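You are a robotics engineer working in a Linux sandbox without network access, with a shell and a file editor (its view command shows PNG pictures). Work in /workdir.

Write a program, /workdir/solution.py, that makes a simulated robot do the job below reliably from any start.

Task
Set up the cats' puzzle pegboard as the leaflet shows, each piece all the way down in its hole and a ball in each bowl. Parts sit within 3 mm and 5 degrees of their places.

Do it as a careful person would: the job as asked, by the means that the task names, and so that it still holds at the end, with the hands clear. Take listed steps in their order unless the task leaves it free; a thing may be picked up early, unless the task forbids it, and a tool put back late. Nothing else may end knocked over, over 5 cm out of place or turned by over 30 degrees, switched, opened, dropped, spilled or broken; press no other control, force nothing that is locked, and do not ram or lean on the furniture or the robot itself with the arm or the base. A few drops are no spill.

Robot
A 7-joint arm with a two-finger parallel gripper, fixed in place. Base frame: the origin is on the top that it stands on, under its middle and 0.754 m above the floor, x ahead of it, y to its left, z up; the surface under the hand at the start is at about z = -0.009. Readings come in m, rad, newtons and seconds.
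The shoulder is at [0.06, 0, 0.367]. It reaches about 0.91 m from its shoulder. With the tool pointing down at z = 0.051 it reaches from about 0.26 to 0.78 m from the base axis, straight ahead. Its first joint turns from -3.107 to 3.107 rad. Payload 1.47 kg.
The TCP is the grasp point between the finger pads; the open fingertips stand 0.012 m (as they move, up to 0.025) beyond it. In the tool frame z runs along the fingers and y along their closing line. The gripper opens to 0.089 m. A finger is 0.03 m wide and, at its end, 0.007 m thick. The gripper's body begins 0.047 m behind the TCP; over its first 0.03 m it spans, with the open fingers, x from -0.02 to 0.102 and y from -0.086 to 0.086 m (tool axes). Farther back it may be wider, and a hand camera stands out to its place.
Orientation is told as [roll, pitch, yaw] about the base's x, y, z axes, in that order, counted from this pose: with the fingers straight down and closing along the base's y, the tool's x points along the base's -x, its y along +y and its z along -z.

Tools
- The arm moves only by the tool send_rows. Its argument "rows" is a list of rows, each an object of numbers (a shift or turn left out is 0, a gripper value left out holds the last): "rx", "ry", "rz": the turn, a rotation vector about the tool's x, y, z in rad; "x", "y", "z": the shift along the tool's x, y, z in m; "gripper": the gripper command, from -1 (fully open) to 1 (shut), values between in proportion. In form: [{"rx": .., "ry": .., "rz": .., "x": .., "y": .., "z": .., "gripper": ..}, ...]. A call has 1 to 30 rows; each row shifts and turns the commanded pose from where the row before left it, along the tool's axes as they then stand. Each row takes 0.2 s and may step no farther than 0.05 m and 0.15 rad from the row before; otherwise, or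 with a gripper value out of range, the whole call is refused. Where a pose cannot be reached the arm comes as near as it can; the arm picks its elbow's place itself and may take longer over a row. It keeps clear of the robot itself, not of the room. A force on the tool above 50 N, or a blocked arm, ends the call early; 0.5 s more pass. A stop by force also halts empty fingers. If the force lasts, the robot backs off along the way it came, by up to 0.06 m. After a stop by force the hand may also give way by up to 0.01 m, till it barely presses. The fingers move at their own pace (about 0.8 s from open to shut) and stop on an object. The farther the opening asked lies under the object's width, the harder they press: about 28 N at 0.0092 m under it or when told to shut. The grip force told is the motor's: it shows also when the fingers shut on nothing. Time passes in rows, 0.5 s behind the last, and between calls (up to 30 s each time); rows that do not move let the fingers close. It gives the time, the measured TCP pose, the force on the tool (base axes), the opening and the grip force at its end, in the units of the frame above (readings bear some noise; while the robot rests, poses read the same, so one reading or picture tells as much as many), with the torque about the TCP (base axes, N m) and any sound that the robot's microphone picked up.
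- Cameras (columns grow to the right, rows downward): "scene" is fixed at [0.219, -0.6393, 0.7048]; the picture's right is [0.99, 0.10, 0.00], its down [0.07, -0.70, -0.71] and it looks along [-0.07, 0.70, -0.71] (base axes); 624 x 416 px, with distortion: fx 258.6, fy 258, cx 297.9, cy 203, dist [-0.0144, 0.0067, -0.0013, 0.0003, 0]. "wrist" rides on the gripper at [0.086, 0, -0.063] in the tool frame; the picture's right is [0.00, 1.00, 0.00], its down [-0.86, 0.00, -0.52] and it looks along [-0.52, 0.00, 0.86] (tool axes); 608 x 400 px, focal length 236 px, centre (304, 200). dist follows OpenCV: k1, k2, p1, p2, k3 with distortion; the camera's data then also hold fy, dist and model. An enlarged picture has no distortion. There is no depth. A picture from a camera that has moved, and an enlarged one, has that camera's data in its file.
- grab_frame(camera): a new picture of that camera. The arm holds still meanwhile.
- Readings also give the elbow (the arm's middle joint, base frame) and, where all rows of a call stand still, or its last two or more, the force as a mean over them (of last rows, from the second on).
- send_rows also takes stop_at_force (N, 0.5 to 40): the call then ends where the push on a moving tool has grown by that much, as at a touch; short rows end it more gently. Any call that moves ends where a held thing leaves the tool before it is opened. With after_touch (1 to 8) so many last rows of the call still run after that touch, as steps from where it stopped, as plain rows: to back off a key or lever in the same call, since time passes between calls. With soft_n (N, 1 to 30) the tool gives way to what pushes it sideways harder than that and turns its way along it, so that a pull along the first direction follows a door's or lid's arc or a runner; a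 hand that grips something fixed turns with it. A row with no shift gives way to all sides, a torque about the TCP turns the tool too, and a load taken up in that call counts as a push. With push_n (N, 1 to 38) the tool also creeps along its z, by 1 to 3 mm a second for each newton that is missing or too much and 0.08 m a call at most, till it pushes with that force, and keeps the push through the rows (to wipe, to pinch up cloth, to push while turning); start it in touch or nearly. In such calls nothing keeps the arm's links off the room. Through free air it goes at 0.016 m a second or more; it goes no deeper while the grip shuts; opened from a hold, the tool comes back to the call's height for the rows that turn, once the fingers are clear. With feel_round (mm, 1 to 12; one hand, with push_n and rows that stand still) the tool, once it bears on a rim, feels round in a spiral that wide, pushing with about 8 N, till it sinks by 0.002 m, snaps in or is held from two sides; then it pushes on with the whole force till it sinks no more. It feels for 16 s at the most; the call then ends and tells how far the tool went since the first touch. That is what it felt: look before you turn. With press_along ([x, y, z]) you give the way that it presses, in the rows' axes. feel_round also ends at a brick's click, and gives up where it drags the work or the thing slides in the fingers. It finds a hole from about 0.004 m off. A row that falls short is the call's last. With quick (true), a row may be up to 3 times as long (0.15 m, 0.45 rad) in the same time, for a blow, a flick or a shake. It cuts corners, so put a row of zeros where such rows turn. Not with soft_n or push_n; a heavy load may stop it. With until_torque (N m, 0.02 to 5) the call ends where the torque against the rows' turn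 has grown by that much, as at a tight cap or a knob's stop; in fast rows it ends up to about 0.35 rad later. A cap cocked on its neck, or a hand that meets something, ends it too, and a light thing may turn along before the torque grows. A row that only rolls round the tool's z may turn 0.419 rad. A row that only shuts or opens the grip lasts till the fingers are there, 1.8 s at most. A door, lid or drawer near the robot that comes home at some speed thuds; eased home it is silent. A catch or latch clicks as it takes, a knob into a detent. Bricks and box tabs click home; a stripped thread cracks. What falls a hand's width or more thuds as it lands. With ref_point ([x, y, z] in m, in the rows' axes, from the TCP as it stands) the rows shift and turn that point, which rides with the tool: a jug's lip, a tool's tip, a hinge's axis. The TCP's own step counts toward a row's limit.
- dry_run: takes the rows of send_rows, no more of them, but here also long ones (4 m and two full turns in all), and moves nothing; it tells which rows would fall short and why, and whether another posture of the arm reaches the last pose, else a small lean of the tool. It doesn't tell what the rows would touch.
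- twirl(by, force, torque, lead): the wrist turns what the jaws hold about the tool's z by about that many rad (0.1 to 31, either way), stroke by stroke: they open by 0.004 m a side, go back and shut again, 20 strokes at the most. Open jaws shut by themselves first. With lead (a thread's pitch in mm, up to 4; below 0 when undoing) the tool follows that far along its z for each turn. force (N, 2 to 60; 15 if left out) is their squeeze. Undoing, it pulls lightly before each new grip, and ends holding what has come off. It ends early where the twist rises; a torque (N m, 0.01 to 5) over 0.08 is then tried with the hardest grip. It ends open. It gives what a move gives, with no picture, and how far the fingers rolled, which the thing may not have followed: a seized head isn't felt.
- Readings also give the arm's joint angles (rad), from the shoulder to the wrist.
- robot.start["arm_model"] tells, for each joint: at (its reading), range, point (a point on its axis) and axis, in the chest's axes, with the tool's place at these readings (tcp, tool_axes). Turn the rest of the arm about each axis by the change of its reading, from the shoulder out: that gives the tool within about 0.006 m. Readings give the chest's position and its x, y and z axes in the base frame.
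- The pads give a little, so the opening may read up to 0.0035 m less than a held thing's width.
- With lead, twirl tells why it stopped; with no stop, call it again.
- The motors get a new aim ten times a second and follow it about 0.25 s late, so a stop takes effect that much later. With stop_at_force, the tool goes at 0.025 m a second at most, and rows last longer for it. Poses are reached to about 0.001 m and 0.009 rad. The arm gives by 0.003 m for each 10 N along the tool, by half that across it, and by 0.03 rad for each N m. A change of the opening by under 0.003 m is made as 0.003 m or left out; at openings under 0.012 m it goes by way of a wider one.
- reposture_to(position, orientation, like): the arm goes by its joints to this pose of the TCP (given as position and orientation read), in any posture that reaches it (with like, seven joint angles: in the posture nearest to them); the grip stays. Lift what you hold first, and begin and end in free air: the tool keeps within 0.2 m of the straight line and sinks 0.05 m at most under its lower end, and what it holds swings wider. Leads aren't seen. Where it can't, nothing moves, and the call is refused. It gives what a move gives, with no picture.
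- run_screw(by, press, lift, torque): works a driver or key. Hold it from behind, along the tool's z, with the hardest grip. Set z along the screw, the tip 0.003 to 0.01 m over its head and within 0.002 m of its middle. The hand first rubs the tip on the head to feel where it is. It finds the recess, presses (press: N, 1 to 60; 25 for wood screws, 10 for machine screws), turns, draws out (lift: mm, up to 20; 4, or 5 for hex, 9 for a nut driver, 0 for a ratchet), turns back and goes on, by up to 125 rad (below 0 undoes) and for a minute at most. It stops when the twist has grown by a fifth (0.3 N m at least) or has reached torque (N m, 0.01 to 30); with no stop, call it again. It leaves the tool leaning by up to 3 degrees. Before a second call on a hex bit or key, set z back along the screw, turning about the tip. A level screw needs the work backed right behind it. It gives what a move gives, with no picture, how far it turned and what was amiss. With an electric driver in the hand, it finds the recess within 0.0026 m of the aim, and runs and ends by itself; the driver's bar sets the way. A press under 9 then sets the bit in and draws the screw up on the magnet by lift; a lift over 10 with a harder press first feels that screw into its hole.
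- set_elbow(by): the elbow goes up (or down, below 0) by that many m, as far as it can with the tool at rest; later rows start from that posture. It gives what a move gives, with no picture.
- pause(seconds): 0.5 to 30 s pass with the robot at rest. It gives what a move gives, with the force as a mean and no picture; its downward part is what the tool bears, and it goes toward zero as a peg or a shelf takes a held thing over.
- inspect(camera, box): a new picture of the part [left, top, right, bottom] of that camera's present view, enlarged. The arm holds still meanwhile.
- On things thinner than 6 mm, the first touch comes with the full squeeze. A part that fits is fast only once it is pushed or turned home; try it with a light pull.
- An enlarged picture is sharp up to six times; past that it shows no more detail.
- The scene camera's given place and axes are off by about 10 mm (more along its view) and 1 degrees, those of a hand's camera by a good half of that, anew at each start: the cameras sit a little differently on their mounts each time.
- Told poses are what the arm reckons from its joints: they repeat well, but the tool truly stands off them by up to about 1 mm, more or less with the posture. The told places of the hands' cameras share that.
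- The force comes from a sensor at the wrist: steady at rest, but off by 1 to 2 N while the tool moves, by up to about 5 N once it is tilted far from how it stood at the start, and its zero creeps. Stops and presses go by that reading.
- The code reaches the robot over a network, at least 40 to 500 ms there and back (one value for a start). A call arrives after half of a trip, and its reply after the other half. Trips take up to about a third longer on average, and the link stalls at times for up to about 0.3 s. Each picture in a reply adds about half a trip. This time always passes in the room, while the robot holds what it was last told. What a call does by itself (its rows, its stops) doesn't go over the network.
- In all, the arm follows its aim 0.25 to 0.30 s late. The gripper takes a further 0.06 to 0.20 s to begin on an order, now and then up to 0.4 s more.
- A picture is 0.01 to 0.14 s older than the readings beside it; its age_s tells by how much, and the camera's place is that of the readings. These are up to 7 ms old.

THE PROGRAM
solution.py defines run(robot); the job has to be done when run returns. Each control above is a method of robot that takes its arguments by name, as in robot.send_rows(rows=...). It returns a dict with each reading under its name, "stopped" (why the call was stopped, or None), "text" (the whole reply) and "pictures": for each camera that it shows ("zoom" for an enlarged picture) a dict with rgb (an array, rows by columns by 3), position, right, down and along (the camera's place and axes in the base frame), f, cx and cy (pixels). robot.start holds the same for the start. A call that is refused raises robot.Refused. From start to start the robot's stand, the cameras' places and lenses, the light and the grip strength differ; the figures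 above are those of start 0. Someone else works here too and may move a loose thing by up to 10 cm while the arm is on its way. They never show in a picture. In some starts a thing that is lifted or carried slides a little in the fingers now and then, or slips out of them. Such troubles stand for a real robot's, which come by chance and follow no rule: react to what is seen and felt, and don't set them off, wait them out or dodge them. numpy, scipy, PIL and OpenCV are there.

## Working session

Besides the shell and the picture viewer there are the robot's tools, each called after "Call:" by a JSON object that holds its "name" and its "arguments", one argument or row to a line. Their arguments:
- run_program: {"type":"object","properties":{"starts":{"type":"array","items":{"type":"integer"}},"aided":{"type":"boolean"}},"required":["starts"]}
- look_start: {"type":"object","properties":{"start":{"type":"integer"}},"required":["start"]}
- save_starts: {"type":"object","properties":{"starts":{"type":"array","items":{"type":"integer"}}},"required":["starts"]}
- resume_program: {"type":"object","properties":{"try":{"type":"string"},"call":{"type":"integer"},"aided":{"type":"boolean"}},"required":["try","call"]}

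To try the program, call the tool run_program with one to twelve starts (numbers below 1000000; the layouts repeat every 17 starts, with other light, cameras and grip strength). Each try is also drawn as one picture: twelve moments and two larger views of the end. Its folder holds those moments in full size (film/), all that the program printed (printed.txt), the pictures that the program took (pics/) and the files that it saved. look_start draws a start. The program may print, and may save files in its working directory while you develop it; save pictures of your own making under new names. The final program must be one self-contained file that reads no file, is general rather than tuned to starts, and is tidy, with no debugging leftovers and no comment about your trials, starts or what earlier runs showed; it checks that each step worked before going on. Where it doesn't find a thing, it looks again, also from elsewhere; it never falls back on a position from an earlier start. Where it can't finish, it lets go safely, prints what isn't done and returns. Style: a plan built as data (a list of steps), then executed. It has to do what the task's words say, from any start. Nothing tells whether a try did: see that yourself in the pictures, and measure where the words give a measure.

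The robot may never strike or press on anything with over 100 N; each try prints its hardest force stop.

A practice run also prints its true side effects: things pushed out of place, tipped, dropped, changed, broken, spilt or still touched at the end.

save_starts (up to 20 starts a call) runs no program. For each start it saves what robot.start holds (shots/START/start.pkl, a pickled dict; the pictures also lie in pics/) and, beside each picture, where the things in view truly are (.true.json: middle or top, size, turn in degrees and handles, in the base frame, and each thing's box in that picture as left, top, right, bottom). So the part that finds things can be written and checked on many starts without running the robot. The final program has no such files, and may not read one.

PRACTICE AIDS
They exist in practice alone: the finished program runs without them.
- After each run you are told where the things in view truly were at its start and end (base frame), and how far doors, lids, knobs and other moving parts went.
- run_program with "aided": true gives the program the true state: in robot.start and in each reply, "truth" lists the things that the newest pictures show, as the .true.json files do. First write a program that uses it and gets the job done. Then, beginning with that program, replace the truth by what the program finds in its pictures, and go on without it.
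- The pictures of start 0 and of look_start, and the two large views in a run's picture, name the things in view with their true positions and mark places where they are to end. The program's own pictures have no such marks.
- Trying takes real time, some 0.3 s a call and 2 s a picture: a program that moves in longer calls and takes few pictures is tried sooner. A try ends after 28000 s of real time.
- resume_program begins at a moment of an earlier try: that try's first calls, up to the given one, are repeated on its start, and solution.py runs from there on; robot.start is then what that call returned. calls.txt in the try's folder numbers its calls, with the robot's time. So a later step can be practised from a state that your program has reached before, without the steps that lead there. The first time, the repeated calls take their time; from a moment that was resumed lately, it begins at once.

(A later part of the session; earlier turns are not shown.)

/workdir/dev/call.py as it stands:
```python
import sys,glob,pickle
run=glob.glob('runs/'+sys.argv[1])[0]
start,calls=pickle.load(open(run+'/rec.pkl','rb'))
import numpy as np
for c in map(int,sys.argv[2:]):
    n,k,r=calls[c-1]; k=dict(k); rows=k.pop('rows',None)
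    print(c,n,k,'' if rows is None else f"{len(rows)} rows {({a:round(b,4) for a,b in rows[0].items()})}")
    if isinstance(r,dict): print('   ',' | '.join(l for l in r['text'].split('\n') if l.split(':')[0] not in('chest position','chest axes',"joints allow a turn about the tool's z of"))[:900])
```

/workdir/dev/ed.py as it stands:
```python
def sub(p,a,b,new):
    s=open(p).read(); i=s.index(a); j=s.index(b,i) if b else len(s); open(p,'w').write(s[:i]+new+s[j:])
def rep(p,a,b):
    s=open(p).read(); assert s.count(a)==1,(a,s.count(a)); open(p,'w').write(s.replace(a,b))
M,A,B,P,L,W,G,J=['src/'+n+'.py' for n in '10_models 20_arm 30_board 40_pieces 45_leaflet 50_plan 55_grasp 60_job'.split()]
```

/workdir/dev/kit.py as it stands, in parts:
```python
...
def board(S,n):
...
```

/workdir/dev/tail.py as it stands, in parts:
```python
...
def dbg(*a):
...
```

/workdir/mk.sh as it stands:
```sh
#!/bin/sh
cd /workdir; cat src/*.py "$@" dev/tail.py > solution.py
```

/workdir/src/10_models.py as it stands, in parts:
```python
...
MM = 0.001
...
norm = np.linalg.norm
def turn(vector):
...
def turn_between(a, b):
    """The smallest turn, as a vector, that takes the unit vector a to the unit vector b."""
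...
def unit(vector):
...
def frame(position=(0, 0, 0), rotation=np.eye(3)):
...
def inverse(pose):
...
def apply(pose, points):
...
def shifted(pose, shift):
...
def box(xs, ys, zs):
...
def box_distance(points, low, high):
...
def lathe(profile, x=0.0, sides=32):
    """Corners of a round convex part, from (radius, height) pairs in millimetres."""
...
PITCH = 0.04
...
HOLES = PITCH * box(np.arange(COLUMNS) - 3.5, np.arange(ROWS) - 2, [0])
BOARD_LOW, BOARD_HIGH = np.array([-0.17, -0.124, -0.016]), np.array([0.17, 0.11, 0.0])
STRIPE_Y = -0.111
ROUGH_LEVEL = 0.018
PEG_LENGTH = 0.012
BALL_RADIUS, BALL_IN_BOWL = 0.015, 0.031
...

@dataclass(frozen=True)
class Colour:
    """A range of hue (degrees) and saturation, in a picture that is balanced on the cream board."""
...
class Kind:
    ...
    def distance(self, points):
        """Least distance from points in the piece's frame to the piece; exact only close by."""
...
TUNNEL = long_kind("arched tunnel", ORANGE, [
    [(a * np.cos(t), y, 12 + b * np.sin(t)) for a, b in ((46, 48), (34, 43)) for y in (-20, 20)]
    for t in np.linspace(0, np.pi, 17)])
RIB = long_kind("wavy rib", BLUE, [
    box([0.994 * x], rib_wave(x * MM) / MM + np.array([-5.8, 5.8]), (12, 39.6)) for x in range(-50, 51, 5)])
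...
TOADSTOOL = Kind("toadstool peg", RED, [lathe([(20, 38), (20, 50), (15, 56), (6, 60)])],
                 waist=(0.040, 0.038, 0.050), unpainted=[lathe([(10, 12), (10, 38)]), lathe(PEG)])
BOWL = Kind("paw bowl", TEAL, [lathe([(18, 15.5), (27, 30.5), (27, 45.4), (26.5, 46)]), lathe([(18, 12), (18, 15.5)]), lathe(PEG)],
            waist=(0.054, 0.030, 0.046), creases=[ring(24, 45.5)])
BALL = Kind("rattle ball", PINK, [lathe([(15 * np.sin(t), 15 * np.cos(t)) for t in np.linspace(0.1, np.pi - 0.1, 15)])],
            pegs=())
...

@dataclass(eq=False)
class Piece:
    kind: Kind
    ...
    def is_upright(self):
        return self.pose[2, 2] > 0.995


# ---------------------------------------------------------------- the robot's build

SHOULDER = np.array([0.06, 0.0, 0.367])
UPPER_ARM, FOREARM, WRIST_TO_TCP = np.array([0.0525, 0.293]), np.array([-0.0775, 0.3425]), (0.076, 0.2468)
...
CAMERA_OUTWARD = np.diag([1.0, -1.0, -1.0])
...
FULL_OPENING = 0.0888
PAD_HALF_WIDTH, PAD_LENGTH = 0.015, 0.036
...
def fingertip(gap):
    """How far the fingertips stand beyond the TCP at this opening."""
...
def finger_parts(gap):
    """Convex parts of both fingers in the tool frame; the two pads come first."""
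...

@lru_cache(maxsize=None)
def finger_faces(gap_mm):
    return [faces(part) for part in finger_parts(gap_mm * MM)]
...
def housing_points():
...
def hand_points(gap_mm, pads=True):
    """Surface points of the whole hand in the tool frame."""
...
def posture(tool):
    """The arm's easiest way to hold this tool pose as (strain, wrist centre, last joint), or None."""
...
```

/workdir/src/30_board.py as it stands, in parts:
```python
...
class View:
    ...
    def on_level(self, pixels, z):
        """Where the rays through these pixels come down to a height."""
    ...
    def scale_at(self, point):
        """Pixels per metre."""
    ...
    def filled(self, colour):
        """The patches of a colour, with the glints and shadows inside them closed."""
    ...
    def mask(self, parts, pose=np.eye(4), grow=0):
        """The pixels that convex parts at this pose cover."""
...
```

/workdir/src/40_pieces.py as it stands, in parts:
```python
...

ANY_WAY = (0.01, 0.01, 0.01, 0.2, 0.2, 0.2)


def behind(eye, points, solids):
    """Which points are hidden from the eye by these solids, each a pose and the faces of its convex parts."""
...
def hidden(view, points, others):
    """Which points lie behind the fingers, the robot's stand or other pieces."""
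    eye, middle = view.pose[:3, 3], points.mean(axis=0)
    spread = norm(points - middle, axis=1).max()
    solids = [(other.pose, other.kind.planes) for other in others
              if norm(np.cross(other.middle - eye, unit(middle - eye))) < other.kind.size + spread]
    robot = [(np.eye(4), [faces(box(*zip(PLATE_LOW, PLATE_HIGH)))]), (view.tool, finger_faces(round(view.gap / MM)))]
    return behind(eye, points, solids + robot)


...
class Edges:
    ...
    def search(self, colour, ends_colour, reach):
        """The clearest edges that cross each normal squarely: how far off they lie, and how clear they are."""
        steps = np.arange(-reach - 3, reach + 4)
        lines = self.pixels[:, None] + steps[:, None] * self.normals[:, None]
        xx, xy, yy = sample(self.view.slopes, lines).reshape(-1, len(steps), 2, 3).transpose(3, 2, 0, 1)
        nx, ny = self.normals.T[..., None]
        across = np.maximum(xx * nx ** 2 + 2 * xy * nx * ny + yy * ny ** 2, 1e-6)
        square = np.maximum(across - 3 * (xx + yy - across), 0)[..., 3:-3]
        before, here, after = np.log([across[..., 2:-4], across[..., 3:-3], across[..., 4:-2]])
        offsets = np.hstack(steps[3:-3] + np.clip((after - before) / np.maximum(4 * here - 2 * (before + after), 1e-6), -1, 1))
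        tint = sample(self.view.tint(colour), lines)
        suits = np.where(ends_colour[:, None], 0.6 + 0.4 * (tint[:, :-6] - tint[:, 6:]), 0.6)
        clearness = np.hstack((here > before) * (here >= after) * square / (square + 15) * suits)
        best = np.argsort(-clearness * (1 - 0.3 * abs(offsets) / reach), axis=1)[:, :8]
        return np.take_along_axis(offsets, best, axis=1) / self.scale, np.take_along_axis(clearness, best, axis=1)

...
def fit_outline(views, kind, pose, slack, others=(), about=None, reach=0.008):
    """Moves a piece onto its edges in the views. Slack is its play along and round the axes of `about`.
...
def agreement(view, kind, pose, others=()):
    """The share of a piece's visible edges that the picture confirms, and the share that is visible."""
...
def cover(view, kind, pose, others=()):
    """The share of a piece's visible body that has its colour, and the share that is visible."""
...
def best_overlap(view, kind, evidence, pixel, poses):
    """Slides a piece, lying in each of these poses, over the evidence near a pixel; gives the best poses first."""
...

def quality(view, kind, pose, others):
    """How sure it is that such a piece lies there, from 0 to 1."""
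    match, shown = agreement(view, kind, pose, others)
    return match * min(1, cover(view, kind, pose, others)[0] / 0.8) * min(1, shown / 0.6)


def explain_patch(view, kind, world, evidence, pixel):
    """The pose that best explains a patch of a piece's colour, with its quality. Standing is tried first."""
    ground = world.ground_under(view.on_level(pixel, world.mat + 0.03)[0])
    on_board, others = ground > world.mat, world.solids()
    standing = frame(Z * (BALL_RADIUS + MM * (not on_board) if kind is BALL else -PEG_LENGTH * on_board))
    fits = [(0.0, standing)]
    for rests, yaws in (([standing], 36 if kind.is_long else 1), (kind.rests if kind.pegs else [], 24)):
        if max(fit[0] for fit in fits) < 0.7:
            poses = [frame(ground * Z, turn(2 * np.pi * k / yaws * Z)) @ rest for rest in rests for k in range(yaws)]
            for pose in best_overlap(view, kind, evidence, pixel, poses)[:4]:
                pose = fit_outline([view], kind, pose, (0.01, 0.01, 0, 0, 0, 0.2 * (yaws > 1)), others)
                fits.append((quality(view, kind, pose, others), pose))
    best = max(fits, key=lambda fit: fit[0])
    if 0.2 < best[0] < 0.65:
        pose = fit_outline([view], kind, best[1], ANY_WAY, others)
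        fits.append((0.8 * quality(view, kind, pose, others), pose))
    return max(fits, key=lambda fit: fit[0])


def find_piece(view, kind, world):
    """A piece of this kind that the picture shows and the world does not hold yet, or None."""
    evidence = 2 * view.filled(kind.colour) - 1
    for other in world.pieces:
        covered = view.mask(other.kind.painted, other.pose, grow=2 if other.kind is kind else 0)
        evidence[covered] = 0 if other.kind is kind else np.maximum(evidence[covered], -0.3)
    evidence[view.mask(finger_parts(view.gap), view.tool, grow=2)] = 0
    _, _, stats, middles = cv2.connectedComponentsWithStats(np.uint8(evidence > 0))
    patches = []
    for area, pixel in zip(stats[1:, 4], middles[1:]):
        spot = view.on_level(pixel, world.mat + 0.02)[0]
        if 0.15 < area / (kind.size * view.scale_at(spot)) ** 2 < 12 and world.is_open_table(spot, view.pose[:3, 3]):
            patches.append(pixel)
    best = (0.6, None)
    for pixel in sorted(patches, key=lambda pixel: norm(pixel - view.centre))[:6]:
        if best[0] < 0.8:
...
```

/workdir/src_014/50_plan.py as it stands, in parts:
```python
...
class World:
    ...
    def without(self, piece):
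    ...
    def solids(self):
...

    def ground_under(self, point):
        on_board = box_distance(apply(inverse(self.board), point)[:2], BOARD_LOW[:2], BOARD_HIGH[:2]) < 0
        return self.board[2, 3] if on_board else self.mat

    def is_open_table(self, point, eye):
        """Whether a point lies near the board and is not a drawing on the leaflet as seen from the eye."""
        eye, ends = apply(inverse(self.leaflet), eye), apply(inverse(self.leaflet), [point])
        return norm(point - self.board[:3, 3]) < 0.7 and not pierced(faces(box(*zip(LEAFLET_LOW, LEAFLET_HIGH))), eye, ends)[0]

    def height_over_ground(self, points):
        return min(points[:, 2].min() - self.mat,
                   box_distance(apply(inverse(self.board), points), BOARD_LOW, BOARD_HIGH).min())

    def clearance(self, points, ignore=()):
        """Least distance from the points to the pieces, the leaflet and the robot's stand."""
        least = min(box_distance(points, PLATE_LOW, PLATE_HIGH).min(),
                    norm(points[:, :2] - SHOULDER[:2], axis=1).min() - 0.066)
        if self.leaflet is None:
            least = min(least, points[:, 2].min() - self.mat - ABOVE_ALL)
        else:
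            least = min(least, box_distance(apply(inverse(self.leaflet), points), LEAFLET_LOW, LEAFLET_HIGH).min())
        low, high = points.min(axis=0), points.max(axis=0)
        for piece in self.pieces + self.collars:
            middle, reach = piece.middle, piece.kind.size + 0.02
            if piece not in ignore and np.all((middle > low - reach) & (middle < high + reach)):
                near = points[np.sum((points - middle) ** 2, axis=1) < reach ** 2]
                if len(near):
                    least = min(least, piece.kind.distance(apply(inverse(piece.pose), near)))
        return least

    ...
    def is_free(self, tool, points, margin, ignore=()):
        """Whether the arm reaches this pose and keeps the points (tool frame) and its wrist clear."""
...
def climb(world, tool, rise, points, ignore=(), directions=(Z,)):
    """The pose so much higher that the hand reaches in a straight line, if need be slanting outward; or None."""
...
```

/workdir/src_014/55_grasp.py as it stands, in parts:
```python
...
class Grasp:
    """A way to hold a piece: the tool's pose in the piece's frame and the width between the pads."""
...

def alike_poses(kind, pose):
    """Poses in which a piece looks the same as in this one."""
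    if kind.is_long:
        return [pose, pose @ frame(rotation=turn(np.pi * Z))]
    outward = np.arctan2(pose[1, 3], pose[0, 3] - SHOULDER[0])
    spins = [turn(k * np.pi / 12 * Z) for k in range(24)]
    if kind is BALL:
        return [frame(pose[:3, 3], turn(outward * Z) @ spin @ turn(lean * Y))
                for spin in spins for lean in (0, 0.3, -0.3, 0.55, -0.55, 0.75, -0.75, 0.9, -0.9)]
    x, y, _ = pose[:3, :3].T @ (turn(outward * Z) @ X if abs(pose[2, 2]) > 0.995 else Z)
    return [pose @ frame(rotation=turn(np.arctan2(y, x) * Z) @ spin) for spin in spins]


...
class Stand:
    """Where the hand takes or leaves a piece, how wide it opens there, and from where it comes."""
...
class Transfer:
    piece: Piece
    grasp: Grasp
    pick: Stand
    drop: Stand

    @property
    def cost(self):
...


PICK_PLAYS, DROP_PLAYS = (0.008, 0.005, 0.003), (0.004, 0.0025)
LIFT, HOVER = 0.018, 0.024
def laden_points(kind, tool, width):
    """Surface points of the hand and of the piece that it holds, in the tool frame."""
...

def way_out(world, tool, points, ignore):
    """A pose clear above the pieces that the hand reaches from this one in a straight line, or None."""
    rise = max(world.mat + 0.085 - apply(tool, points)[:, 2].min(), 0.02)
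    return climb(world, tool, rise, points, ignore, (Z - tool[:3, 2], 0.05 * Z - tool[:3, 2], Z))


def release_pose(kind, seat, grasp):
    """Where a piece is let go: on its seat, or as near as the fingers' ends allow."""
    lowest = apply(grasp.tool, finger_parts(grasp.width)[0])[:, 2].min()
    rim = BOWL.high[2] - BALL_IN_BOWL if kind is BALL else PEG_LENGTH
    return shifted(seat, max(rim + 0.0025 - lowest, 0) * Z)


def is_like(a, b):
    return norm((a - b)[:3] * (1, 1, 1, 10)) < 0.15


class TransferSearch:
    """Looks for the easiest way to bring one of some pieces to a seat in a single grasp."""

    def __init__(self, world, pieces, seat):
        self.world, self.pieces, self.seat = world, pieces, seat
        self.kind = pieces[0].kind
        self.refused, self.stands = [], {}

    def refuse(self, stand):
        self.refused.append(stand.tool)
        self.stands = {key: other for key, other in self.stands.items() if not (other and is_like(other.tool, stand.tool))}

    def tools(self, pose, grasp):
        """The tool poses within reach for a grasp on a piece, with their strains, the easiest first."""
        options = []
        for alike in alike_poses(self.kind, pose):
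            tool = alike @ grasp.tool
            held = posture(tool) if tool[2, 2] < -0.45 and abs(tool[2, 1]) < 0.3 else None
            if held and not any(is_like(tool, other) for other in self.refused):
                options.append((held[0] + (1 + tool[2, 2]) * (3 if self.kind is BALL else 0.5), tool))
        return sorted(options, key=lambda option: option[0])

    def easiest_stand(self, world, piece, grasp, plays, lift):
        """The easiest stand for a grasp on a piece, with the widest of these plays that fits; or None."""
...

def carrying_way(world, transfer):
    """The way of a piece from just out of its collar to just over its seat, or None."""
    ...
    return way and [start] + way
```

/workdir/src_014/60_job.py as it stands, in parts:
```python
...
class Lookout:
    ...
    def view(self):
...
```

```bash
cd /workdir && export OMP_NUM_THREADS=1 OPENBLAS_NUM_THREADS=1; python - <<'E'
exec(open('dev/ed.py').read())
rep(M,'STRIPE_Y = -0.111','MAT_LOW, MAT_HIGH = np.array([-0.41, -0.13, -0.024]), np.array([0.41, 0.21, -0.016])\nSTRIPE_Y = -0.111')
rep(M,'''        return self.pose[2, 2] > 0.995
''','''        return self.pose[2, 2] > 0.998
''')
rep(P,'''square / (square + 15) * suits)''','''square / (square + 15) * suits * [[[1.0]], [[0.5]]])''')
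rep(P,'''ANY_WAY = (0.01, 0.01, 0.01, 0.2, 0.2, 0.2)


''','')
rep(P,'''              if norm(np.cross(other.middle - eye, unit(middle - eye))) < other.kind.size + spread]''',
'''              if norm(np.cross(other.middle - eye, unit(middle - eye))) < other.kind.size + spread and not other.holds(middle)]''')
rep(M,'''

# ---------------------------------------------------------------- the robot's build''','''
    def holds(self, point):
        return self.kind is BOWL and norm(apply(self.pose, BALL_IN_BOWL * Z) - point) < BALL_RADIUS


# ---------------------------------------------------------------- the robot's build''')
sub(P,'def quality(',None,'''def quality(view, kind, pose, others):
    """How sure it is that such a piece lies there, from 0 to 1."""
    match, shown = agreement(view, kind, pose, others)
    return match * min(1, cover(view, kind, pose, others)[0] / 0.7) * min(1, shown / 0.6)


def refit(view, kind, pose, world):
    """Fits a resting piece in a close view, from a rough pose; gives the quality and the pose."""
    others = world.solids()
    slack = [0.006] * 3 + [0.15 * bool(kind.pegs)] * 2 + [0.15 * kind.is_long]
    pose = fit_outline([view], kind, pose, slack, others, about=pose @ frame(kind.middle))
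    return quality(view, kind, pose, others), world.at_rest(kind, pose, view.pose[:3, 3])


def unexplained(view, kind, world):
    """A map of a kind's colour where no known piece accounts for it, and the pixels amid its patches."""
    evidence = 2 * view.filled(kind.colour) - 1
    for other in world.pieces:
        covered = view.mask(other.kind.painted, other.pose, grow=0.002 * view.scale_at(other.middle) * (other.kind is kind))
        evidence[covered] = 0 if other.kind is kind else np.maximum(evidence[covered], -0.3)
    evidence[view.mask(finger_parts(view.gap), view.tool, grow=2)] = 0
    _, _, stats, middles = cv2.connectedComponentsWithStats(np.uint8(evidence > 0))
    patches = []
    for area, pixel in zip(stats[1:, 4], middles[1:]):
        spot = view.on_level(pixel, world.mat + 0.02)[0]
        if 0.15 < area / (kind.size * view.scale_at(spot)) ** 2 < 12 and world.is_open_table(spot, view.pose[:3, 3]):
            patches.append(pixel)
    return evidence, sorted(patches, key=lambda pixel: norm(pixel - np.array(view.shape[::-1]) / 2))


def spun(pose, ground, count):
    return [frame(ground * Z, turn(2 * np.pi * k / count * Z)) @ pose for k in range(count)]


def standing_piece(view, kind, world, evidence, pixel):
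    """The pose of a piece that stands in its holder on the mat and explains a patch, or None."""
    standing = frame((BALL_RADIUS + MM) * Z * (kind is BALL))
    for pose in best_overlap(view, kind, evidence, pixel, spun(standing, world.mat, 36 if kind.is_long else 1))[:3]:
        pose = fit_outline([view], kind, pose, (0.005, 0.005, 0, 0, 0, 0.15 * kind.is_long), world.solids())
        if quality(view, kind, pose, world.solids()) > 0.8 and world.ground_under(pose[:3, 3]) == world.mat:
            return pose
    return None


def any_piece(close, kind, world):
    """The pose of the piece amid a close view, however it lies, or None."""
    evidence, patches = unexplained(close, kind, world)
    fits = [(0.65, None)]
    for pixel, rest in itertools.product(patches[:1], [frame(-PEG_LENGTH / 2 * Z)] + kind.rests if kind.pegs else
                                         [frame(BALL_RADIUS * Z), frame(BALL_IN_BOWL * Z)]):
        ground = world.ground_under(close.on_level(pixel, world.mat + 0.03)[0])
        count = 24 if kind.is_long or abs(rest[2, 2]) < 0.99 else 1
        fits += [refit(close, kind, pose, world) for pose in best_overlap(close, kind, evidence, pixel, spun(rest, ground, count))[:4]]
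    dbg("any", kind.name, sorted([(round(float(q), 2), round(float(p[2, 2]), 2)) for q, p in fits[1:]])[::-1][:5])  #DBG
    return max(fits, key=lambda fit: fit[0])[1]


''')
sub(W,'    def ground_under','    def is_open_table','''    def ground_under(self, point):
        spot = apply(inverse(self.board), point)[:2]
        tops = [high[2] for low, high in ((BOARD_LOW, BOARD_HIGH), (MAT_LOW, MAT_HIGH)) if box_distance(spot, low[:2], high[:2]) < 0]
        return self.board[2, 3] + max(tops, default=MAT_LOW[2])

    def at_rest(self, kind, pose, eye):
        """Takes out what one picture judges poorly: a piece that all but stands or touches the ground does so."""
        middle = apply(pose, kind.middle)
        heights = [self.height_over_ground(apply(pose, kind.corners))]
        if kind.pegs and Piece(kind, pose).is_upright:
            pose = frame(middle, turn(turn_between(pose[:3, 2], Z))) @ shifted(pose, -middle)
            heights = [pose[2, 3] - self.ground_under(middle) + depth for depth in (0, PEG_LENGTH)]
        height = min(heights, key=abs)
        self.last_height = height  #DBG
        return shifted(pose, -height * (middle - eye) / (middle - eye)[2]) if abs(height) < 0.0025 else pose

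''')
sub(W,'    def height_over_ground','    def clearance','''    def height_over_ground(self, points):
        points = apply(inverse(self.board), points)
        points = points[points[:, 2] < points[:, 2].min() + 0.03]
        return min(points[:, 2].min() - MAT_LOW[2], box_distance(points, MAT_LOW, MAT_HIGH).min(),
                   box_distance(points, BOARD_LOW, BOARD_HIGH).min())

''')
sub(G,'@lru_cache(maxsize=None)\ndef grasps','def alike_poses','''def grasp_at(tip, width, cost):
    """The grasp whose pads' ends have their middle at the pose `tip`."""
    return Grasp(tip @ frame(-fingertip(width) * Z), width, cost)


def side_grasps(kind):
    """Grasps that close across a piece's y, from above or, for a piece that is upside down, from below."""
    hold, best_level = {TUNNEL: (tunnel_hold, 0.036), RIB: (rib_hold, 0.020), TOADSTOOL: (round_hold, 0.028),
                        BOWL: (round_hold, 0.024)}.get(kind, (round_hold, 0.016))
    for lean in np.radians([*range(-60, 61, 10), -45, 45, *range(120, 241, 20)]):
        for x, level in itertools.product(np.arange(-0.048, 0.049, 0.004), np.arange(0.008, 0.049, 0.004)):
            held = hold(kind, frame((x, 0, level + PAD_HALF_WIDTH * abs(np.sin(lean))), turn(lean * Y) @ CAMERA_OUTWARD))
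            if held:
                tip, width, weakness = held
                too_low = 60 * max(min(best_level, 0.02) - level, 0) + (level < 0.014)
                yield grasp_at(tip, width, weakness + min(1.3 * lean ** 2, 3) + 15 * abs(level - best_level) + too_low)


def lying_rib_grasps():
    """Grasps on the top and bottom of a rib, between its pegs."""
    for lean, x, flip in itertools.product(np.radians(np.arange(-60, 61, 15)), np.arange(-2, 3) * 0.006, (0, np.pi)):
        tip = frame((x, 0, PAD_HALF_WIDTH * abs(np.sin(lean)) - 0.006), turn(lean * Y) @ turn(flip * Z) @ CAMERA_OUTWARD)
        yield grasp_at(frame(0.026 * Z, turn(-np.pi / 2 * X)) @ tip, 0.028, 3 + 20 * abs(x))


def lying_tunnel_grasps():
    """Grasps that span the arch as far down as the fingers open."""
    for lean, y in itertools.product(np.radians([-55, -45, -35, 35, 45, 55]), (0.009, 0.014)):
        corner = np.array([0, -np.sign(lean) * y, 0.031])
        rotation = turn(lean * X) @ turn(np.pi / 2 * Z) @ CAMERA_OUTWARD
        yield grasp_at(frame(corner + np.sign(lean) * PAD_HALF_WIDTH * rotation[:, 0], rotation), 0.084, 3 + 20 * y)


def ball_grasps():
    for aside, depth, cost in ((0, 8, 0), (5, 6, 0.4), (-5, 6, 0.4), (9, 4, 1.0), (-9, 4, 1.0)):
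        yield grasp_at(frame((aside * MM, 0, -depth * MM), CAMERA_OUTWARD), 2 * BALL_RADIUS, cost)


@lru_cache(maxsize=None)
def grasps(kind):
    """The grasps of a kind of piece, best first."""
    found = list(ball_grasps() if kind is BALL else side_grasps(kind))
    found += {RIB: lying_rib_grasps, TUNNEL: lying_tunnel_grasps}.get(kind, list)()
    found = [grasp for grasp in found if kind.distance(apply(grasp.tool, housing_points())) > 0.006
             and kind.distance(apply(grasp.tool, hand_points(round(grasp.width / MM) + 8))) > 0.0015]
    return sorted(found, key=lambda grasp: grasp.cost)


''')
rep(G,'''    piece: Piece
    grasp: Grasp
''','''    piece: Piece
    seat: np.ndarray
    grasp: Grasp
''')
sub(G,'def way_out(','def carrying_way','''def way_out(world, tool, points, ignore):
    """A pose clear above the pieces that the hand reaches from this one in a straight line, or None."""
    rise = max(world.mat + 0.085 - apply(tool, points)[:, 2].min(), 0.04)
    slanting, backward = Z - tool[:3, 2], 0.05 * Z - tool[:3, 2]
    return climb(world, tool, rise, points, ignore, (slanting, backward, Z) if tool[2, 2] < -0.85 else (backward, slanting, Z))


def release_pose(kind, seat, grasp):
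    """Where a piece is let go: on its seat, or as near as the fingers' ends allow."""
    if kind.pegs and seat[2, 2] < 0.99:
        return seat
    lowest = apply(grasp.tool, finger_parts(grasp.width)[0])[:, 2].min()
    rim = BOWL.high[2] - BALL_IN_BOWL if kind is BALL else PEG_LENGTH
    return shifted(seat, max(rim + 0.0025 - lowest, 0) * Z)


# ---------------------------------------------------------------- planning a transfer

def roomy(world, kind, poses, most):
    """So many pieces at those of these poses that are free, the roomiest and handiest first."""
    def drawback(piece):
        nearest = min((norm(other.middle - piece.middle) - other.kind.size for other in world.pieces), default=1)
        return abs(norm((piece.middle - SHOULDER)[:2]) - 0.4) - 2 * min(nearest - kind.size, 0.06)

    bare = replace(world, collars=[])
    free = [Piece(kind, pose) for pose in poses
            if (bare if pose[2, 2] > 0.99 else world).clearance(apply(pose, kind.points)) > 0.012]
    return sorted(free, key=drawback)[:most]


def spare_sockets(world, kind):
    """The piece as it would stand in holes or collars that are free."""
    holes = apply(world.board, HOLES - PEG_LENGTH * Z)
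    collars = [collar.pose[:3, 3] for collar in world.collars]
    if not kind.is_long:
        return roomy(world, kind, [frame(spot) for spot in [*holes[::2], *collars]], 20 * len(kind.pegs))
    pairs = [pair for spots in (holes[::2], collars) for pair in itertools.combinations(spots, 2)]
    return roomy(world, kind, [frame((a + b) / 2, turn(np.arctan2(*(b - a)[1::-1]) * Z))
                               for a, b in pairs if abs(norm(b - a) - 2 * PITCH) < 0.0003], 24)


def on_end(world):
    """A rib as it would stand on one end, with the board's edge propping the side to which it tips easily."""
    edges = [(0, BOARD_HIGH[1]), (np.pi / 2, BOARD_HIGH[0]), (-np.pi / 2, BOARD_HIGH[0])]
    poses = [world.board @ frame(rotation=turn(side * Z))
             @ frame((along - 0.026, edge + RIB.high[1], BOARD_LOW[2] + RIB.high[0]), turn(np.pi / 2 * Y))
             for (side, edge), along in itertools.product(edges, (0, -0.04, 0.04, -0.08, 0.08))]
    return roomy(world, RIB, poses, len(poses))


def laid_out(world, kind, rotation):
    """The piece as it would lie so tilted on open, level ground, turned this way and that."""
    around = lathe([(kind.size / MM + 10, 0)], sides=12)
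    spots = apply(world.board, box(np.arange(-0.36, 0.37, 0.06), np.arange(-0.06, 0.19, 0.06), [0]))
    spots = [spot for spot in spots if len({world.ground_under(point) for point in spot + around}) == 1]
    middled = frame(rotation=rotation) @ frame(-kind.middle)
    height = -apply(middled, kind.corners)[:, 2].min()
    return roomy(world, kind, [shifted(pose, spot * (1, 1, 0)) for spot in spots
                               for pose in spun(middled, world.ground_under(spot) + height, 8)], 32)


def stopovers(world, piece):
    """Where a piece may be left to take it anew, in rungs: each is a step farther from standing in its place."""
    kind = piece.kind
    yield spare_sockets(world, kind)
    if kind is RIB:
        yield on_end(world)
    if kind.pegs and not piece.is_upright:
        yield laid_out(world, kind, turn(np.pi / 2 * X))
        yield laid_out(world, kind, piece.pose[:3, :3])


def is_like(a, b):
    return norm((a - b)[:3] * (1, 1, 1, 10)) < 0.15


class Planner:
    """Looks for the easiest ways to move pieces of one kind, each in a single grasp."""

    def __init__(self, world, kind):
        self.world, self.kind = world, kind
        self.refused, self.stands = [], {}

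    def refuse(self, stand):
        self.refused.append(stand.tool)
        self.stands = {key: other for key, other in self.stands.items() if not (other and is_like(other.tool, stand.tool))}

    def tools(self, pose, grasp):
        """The tool poses within reach for a grasp on a piece, with their strains, the easiest first."""
        options = []
        for alike in alike_poses(self.kind, pose):
            tool = alike @ grasp.tool
            held = posture(tool) if tool[2, 2] < -0.45 else None
            if held and not any(is_like(tool, other) for other in self.refused):
                lean = 1 + tool[2, 2]
                options.append((held[0] + lean * (3 if self.kind is BALL else 0.5) + 5 * max(lean - 0.3, 0) + tool[2, 1] ** 2, tool))
        return sorted(options, key=lambda option: option[0])

    def easiest_stand(self, world, piece, grasp, plays, lift):
        """The easiest stand for a grasp on a piece, with the widest of these plays that fits; or None."""
        best = None
        for strain, tool in self.tools(piece.pose, grasp):
            if best and strain >= best.cost:
                break
            if not (world.is_free(tool, hand_points(round(grasp.width / MM)), 0.002, [piece]) and
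                    world.is_free(shifted(tool, lift * Z), laden_points(self.kind, grasp.tool, grasp.width), 0.002, [piece])):
                continue
            for play in plays:
                opening = min(grasp.width + 2 * play, FULL_OPENING)
                points = hand_points(round(opening / MM))
                room = world.clearance(apply(tool, points), [piece])
                cost = strain + 80 * max(0.009 - room, 0) + 40 * (plays[0] - play)
                if min(room, world.height_over_ground(apply(tool, points))) > 0.002 and (not best or cost < best.cost):
                    above = way_out(world, tool, points, [piece] if play < 0.004 else [])
                    if above is not None:
                        best = Stand(tool, opening, above, cost)
        return best

    def pick(self, piece, grasp, taken):
        if (piece, grasp) not in self.stands:
            world = self.world if piece is taken else self.world.without(taken)
            self.stands[piece, grasp] = self.easiest_stand(world, piece, grasp, PICK_PLAYS, LIFT)
        return self.stands[piece, grasp]

    def drop(self, goal, grasp, taken):
        taken = taken if norm(taken.middle - goal.middle) < 0.15 else None
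        if (goal, grasp, taken) not in self.stands:
            placed = Piece(self.kind, release_pose(self.kind, goal.pose, grasp))
            self.stands[goal, grasp, taken] = self.easiest_stand(self.world.without(taken), placed, grasp, DROP_PLAYS, HOVER)
        return self.stands[goal, grasp, taken]

    def direct(self, pieces, goal, taken=None):
        """The easiest transfer of one of these pieces to a goal, or None. They may be stopovers of the piece taken."""
        best = None
        for grasp, piece in itertools.product(grasps(self.kind), pieces):
            if best and (taken or 2 * grasp.cost > best.cost + best.grasp.cost):
                break
            if (pick := self.pick(piece, grasp, taken or piece)) and (drop := self.drop(goal, grasp, taken or piece)):
                transfer = Transfer(piece, goal.pose, grasp, pick, drop)
                best = transfer if not best or transfer.cost < best.cost else best
        return best

    def moves(self, pieces, seat):
        """Transfers that bring one of the pieces to a seat, then those to stopovers from which it can get there."""
        goal = Piece(self.kind, seat)
        yield from itertools.islice(iter(lambda: self.direct(pieces, goal), None), 25)
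        for piece in pieces:
            onward = [goal]
            for rung in stopovers(self.world.without(piece), piece):
                useful = []
                for stop in rung:
                    if any(self.direct([stop], later, piece) for later in onward):
                        useful.append(stop)
                        yield from itertools.islice(iter(lambda: self.direct([piece], stop), None), 3)
                onward += useful


''')
rep(G,'@dataclass\nclass Transfer','@dataclass(eq=False)\nclass Transfer')
E
./mk.sh; cat dev/kit.py; cat dev/simplan.py
```

```text
def kit(S):
    return [(S.RIB,.28,.1),(S.RIB,-.28,.1),(S.TUNNEL,.28,.035)]+[(S.TALL_CONE,x,-.037) for x in(.22,.28,.34)]+[(S.SHORT_CONE,x,-.1) for x in(.22,.28,.34)]+[(S.BOWL,-.228,.03),(S.BOWL,-.304,-.015),(S.BOWL,-.38,.03),(S.TOADSTOOL,-.225,-.045)]+[(S.BALL,x,-.105) for x in(-.255,-.317,-.379)]
def leaflet(S,board): return board@S.frame((.1261,.2543,.039),S.turn(1.0675*S.X))
import json,glob,numpy as np
def board(S,n):
    T=[t for f in glob.glob(f'/workdir/shots/{n}/**/*.true.json',recursive=True) for t in (lambda j:j if isinstance(j,list) else j['things'])(json.load(open(f)))]
    T=list({str(t['centre']):t for t in T}.values()); A=[];B=[]
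    for k in S.KINDS:
        m=[x+1j*y for kk,x,y in kit(S) if kk is k]; o=[t for t in T if t['name']==k.name]
        if len(m)==len(o): A.append(np.mean(m)); B.append(np.mean([t['centre'][0]+1j*t['centre'][1] for t in o]))
    z=[t['foot_top_z'][0] for t in T if 'cone' in t['name'] or 'bowl' in t['name']][0]
    A=np.array(A);B=np.array(B); a=np.angle(np.sum((B-B.mean())*np.conj(A-A.mean()))); c=B.mean()-A.mean()*np.exp(1j*a)
    return S.frame((c.real,c.imag,z+.016),S.turn(a*S.Z))
def places(S):
    L=[(S.TUNNEL,6,0,0),(S.RIB,1,0,0),(S.RIB,3,2,1),(S.TALL_CONE,5,4,0),(S.TALL_CONE,6,3,0),(S.TALL_CONE,7,4,0),(S.SHORT_CONE,4,3,0),(S.SHORT_CONE,5,2,0),(S.SHORT_CONE,7,2,0),(S.TOADSTOOL,2,2,0)]+[(k,c,r,0) for k in (S.BOWL,S.BALL) for c,r in ((0,2),(0,4),(2,4))]
    return [S.Place(k,S.frame(S.HOLES[c*5+r]+((S.BALL_IN_BOWL if k is S.BALL else 0)-.012)*S.Z,S.turn(y*np.pi/2*S.Z))) for k,c,r,y in L]
def world(S,n):
    b=board(S,n); w=S.World(b,leaflet(S,b))
    for k,x,y in kit(S):
        p=S.Piece(k,b@S.frame((x,y,-.016 if k is not S.BALL else 0.0005))); w.pieces.append(p)
        w.collars+=[S.Piece(S.COLLAR,p.pose@S.frame(u*S.X)) for u in k.pegs]
    return w
import os; os.environ['OPENBLAS_NUM_THREADS']='1'
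import sys,time; sys.path[:0]=['.','dev']
import solution as S, kit, numpy as np
t=time.time(); print([len(S.grasps(k)) for k in S.KINDS],time.time()-t)
for n in map(int,sys.argv[1:]):
    w=kit.world(S,n); loose=list(w.pieces); here=S.from_polar(0,.35,.25); out=''; T=time.time()
    for pl in kit.places(S):
        t=time.time(); seat=w.board@pl.pose
        se=S.TransferSearch(w,[p for p in loose if p.kind is pl.kind],seat); nr=0
        while (tr:=se.best()) and nr<40 and not (S.carrying_way(w,tr) and S.route(w,here,tr.pick.above,S.hand_points(round(tr.pick.opening*1e3)))): se.refuse(tr.drop); nr+=1
        if nr: out+=f" refused{nr}"
        if tr: here=tr.drop.above
        if tr is None: out+=f' {pl.kind.name[:3]}:NONE({time.time()-t:.0f}s)'; continue
        lean=np.degrees(np.arccos(-tr.pick.tool[2,2]*.999999))
        if tr.cost>.5: out+=f' {pl.kind.name[:3]}:{tr.grasp.cost:.1f}+{tr.pick.cost:.1f}+{tr.drop.cost:.1f}@{lean:.0f}({time.time()-t:.0f}s)'
        loose.remove(tr.piece); tr.piece.pose=seat
    print(n,f'{time.time()-T:.0f}s',out,flush=True)
```

```bash
cd /workdir && for n in 2 12; do echo == $n; grep -v ">>\|found\|calibrate\|measure\|gripped\|sight\|pushed\|felt\|check" runs/014_start$n/log.txt | sed -E 's/would fall short: row [0-9, ]+//; s/\(1 is at the shoulder\)//; s/another posture of the arm reaches the last pose/AP/; s/the arm would meet the robot.s body/BODY/' | cut -c1-150 | awk '/dry/{if(++d>2)next} !/dry/{d=0} {print}' | head -24; done; python dev/call.py 014_start7 60 61 | cut -c1-600
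```

```text
== 2
[10] leaflet [[-0.009, -0.875, 0.484], [0.126, 0.251, 0.05]] 16 473.304
[34] leaflet [[-0.007, -0.873, 0.488], [0.124, 0.253, 0.042]] [197.20587158 226.861179   237.99042941]
[35] dry 24 (row 23: BODY; short by 0.016 m and 0.07 rad; AP)
[37] dry 24 (row 23: BODY; short by 0.016 m and 0.07 rad; AP)
[37] refused False False [-0.71  0.32  0.07  0.42  0.31 -0.93] [ 0.032  0.142  0.077 -0.521  0.053  1.47 ]
[39] transfer arched tunnel cost [0.75 0.07 0.55] pick [-0.75  0.33  0.07  0.41  0.33 -0.89] drop [ 0.14  0.14  0.07 -0.51  0.11  1.36]
[59] transfer wavy rib cost [0.   0.01 0.  ] pick [-0.58  0.37  0.05  0.    0.   -0.75] drop [0.89 0.25 0.05 0.   0.   0.92]
[76] transfer wavy rib cost [0.   0.02 0.  ] pick [0.8  0.5  0.05 0.   0.   1.01] drop [ 0.44  0.25  0.05  0.    0.   -0.2 ]
[95] transfer tall cone cost [0.   0.06 0.  ] pick [-0.98  0.3   0.05  0.    0.    0.  ] drop [0.07 0.3  0.05 0.   0.   0.  ]
[111] transfer tall cone cost [0.   0.07 0.  ] pick [-0.84  0.26  0.05  0.    0.    0.26] drop [-0.06  0.26  0.05  0.    0.    0.  ]
[129] transfer tall cone cost [0.   0.07 0.  ] pick [-0.64  0.22  0.05  0.    0.   -0.52] drop [-0.19  0.3   0.05  0.    0.    0.  ]
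[145] transfer short cone cost [0.33 0.07 0.01] pick [-1.17  0.27  0.05  0.    0.    0.  ] drop [0.24 0.27 0.05 0.   0.   1.31]
[164] transfer short cone cost [0.33 0.07 0.  ] pick [-1.04  0.22  0.05  0.    0.   -0.52] drop [ 0.12  0.23  0.05  0.    0.   -1.05]
[182] transfer short cone cost [0.33 0.4  0.  ] pick [-0.84  0.17  0.05  0.    0.    0.79] drop [-0.24  0.22  0.05  0.    0.    1.05]
[198] transfer toadstool peg cost [0.   0.   0.01] pick [1.01 0.37 0.06 0.   0.   0.  ] drop [0.56 0.27 0.06 0.   0.   0.79]
[214] transfer paw bowl cost [0. 0. 0.] pick [0.85 0.41 0.05 0.   0.   0.  ] drop [0.76 0.33 0.05 0.   0.   0.  ]
[232] transfer paw bowl cost [0. 0. 0.] pick [1.03 0.46 0.05 0.   0.   0.  ] drop [0.61 0.39 0.05 0.   0.   0.  ]
[242] holes 4
[250] holes 4
[251] dry 26 (row 9: joint 1 at its end ; short by 0.01 m and 0.017 rad; AP)
[253] dry 26 (row 9: joint 1 at its end ; short by 0.01 m and 0.017 rad; AP)
[253] refused False False [1.02 0.54 0.05 0.   0.   0.  ] [0.426 0.342 0.055 0.    0.    0.   ]
[254] dry 10 (row 9: joint 1 at its end ; short by 0.01 m and 0.017 rad; AP)
[255] dry 26 (row 9: joint 1 at its end ; short by 0.01 m and 0.0 rad; AP)
== 12
[25] leaflet [[-0.015, -0.882, 0.471], [0.125, 0.26, 0.038]] 16 473.304
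[49] leaflet [[-0.01, -0.879, 0.476], [0.124, 0.253, 0.041]] [215.89239502 218.74801793 203.39786807]
[50] dry 23 (row 21: BODY; short by 0.033 m and 0.0 rad; AP)
[52] dry 23 (row 21: BODY; short by 0.031 m and 0.0 rad; AP)
[52] refused False False [-1.02  0.4   0.05  0.33  0.41 -0.68] [-0.891  0.188  0.055  0.376  0.365 -0.8  ]
[54] dry 22 (row 20: BODY; short by 0.034 m and 0.0 rad; AP)
[56] dry 22 (row 20: BODY; short by 0.034 m and 0.0 rad; AP)
[56] refused False False [-1.02  0.4   0.05  0.22  0.27 -0.68] [-0.892  0.188  0.055  0.25   0.243 -0.799]
[58] dry 20 (row 19: BODY; short by 0.033 m and 0.07 rad; AP)
[60] dry 20 (row 19: BODY; short by 0.033 m and 0.07 rad; AP)
[60] refused False False [-0.85  0.34  0.05 -0.26 -0.23 -0.84] [-0.892  0.188  0.055  0.25   0.243  2.342]
[62] dry 22 (row 21: BODY; short by 0.031 m and 0.07 rad; AP)
[64] dry 22 (row 21: BODY; short by 0.031 m and 0.07 rad; AP)
[64] refused False False [-0.85  0.34  0.05 -0.39 -0.35 -0.84] [-0.891  0.188  0.055  0.376  0.365  2.342]
[66] dry 25 (row 23: BODY; short by 0.023 m and 0.0 rad; AP)
[68] dry 25 (row 23: BODY; short by 0.023 m and 0.0 rad; AP)
[68] refused False False [-1.01  0.4   0.06  0.44  0.54 -0.68] [-0.873  0.185  0.067  0.509  0.477 -0.818]
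[70] dry 23 (row 22: BODY; short by 0.03 m and 0.07 rad; AP)
[72] dry 23 (row 22: BODY; short by 0.03 m and 0.07 rad; AP)
[72] refused False False [-0.85  0.34  0.05 -0.52 -0.47 -0.84] [-0.889  0.188  0.055  0.502  0.485  2.339]
[74] dry 25 (row 24: BODY; short by 0.028 m and 0.07 rad; AP)
[76] dry 25 (row 24: BODY; short by 0.028 m and 0.07 rad; AP)
[76] refused False False [-0.87  0.34  0.06 -0.64 -0.6  -0.82] [-0.853  0.182  0.066  0.649  0.584  2.303]
[78] dry 25 (row 24: BODY; short by 0.04 m and 0.087 rad; AP)
60 send_rows {} 5 rows {'x': -0.0011, 'y': -0.0, 'z': -0.003, 'rx': 0.0, 'ry': 0.0, 'rz': 0.0}
    time_s: 114.7 | position: [0.4164, 0.1201, 0.0666] | orientation: [0.004, -0.347, -2.052] | wrist_force: [0.2, -0.4, -0.1] | wrist_torque: [0.07, 0.0, -0.01] | finger_gap: 0.0163 | finger_force: 28.4 | joint angles: [0.213, 0.442, 0.192, 2.318, -0.469, 0.719, -0.284] | elbow: [0.2259, 0.0459, 0.61]
61 send_rows {} 23 rows {'x': -0.0012, 'y': 0.0001, 'z': -0.0023, 'rx': -0.0026, 'ry': 0.0, 'rz': -0.0073}
    time_s: 119.9 | position: [0.2019, -0.008, 0.1133] | orientation: [0.007, -0.346, -2.042] | wrist_force: [-0.2, 0.2, 0.0] | wrist_torque: [0.0, -0.05, 0.01] | finger_gap: 0.0163 | finger_force: 27.6 | joint angles: [0.757, -0.541, -0.735, 3.161, -0.904, 0.86, -0.202] | elbow: [-0.0011, -0.1059, 0.638] | out of reach, approached as far as the arm can: row 21 (row 21: the arm would meet the robot's body; short by 0.004 m and 0.0 rad)
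```

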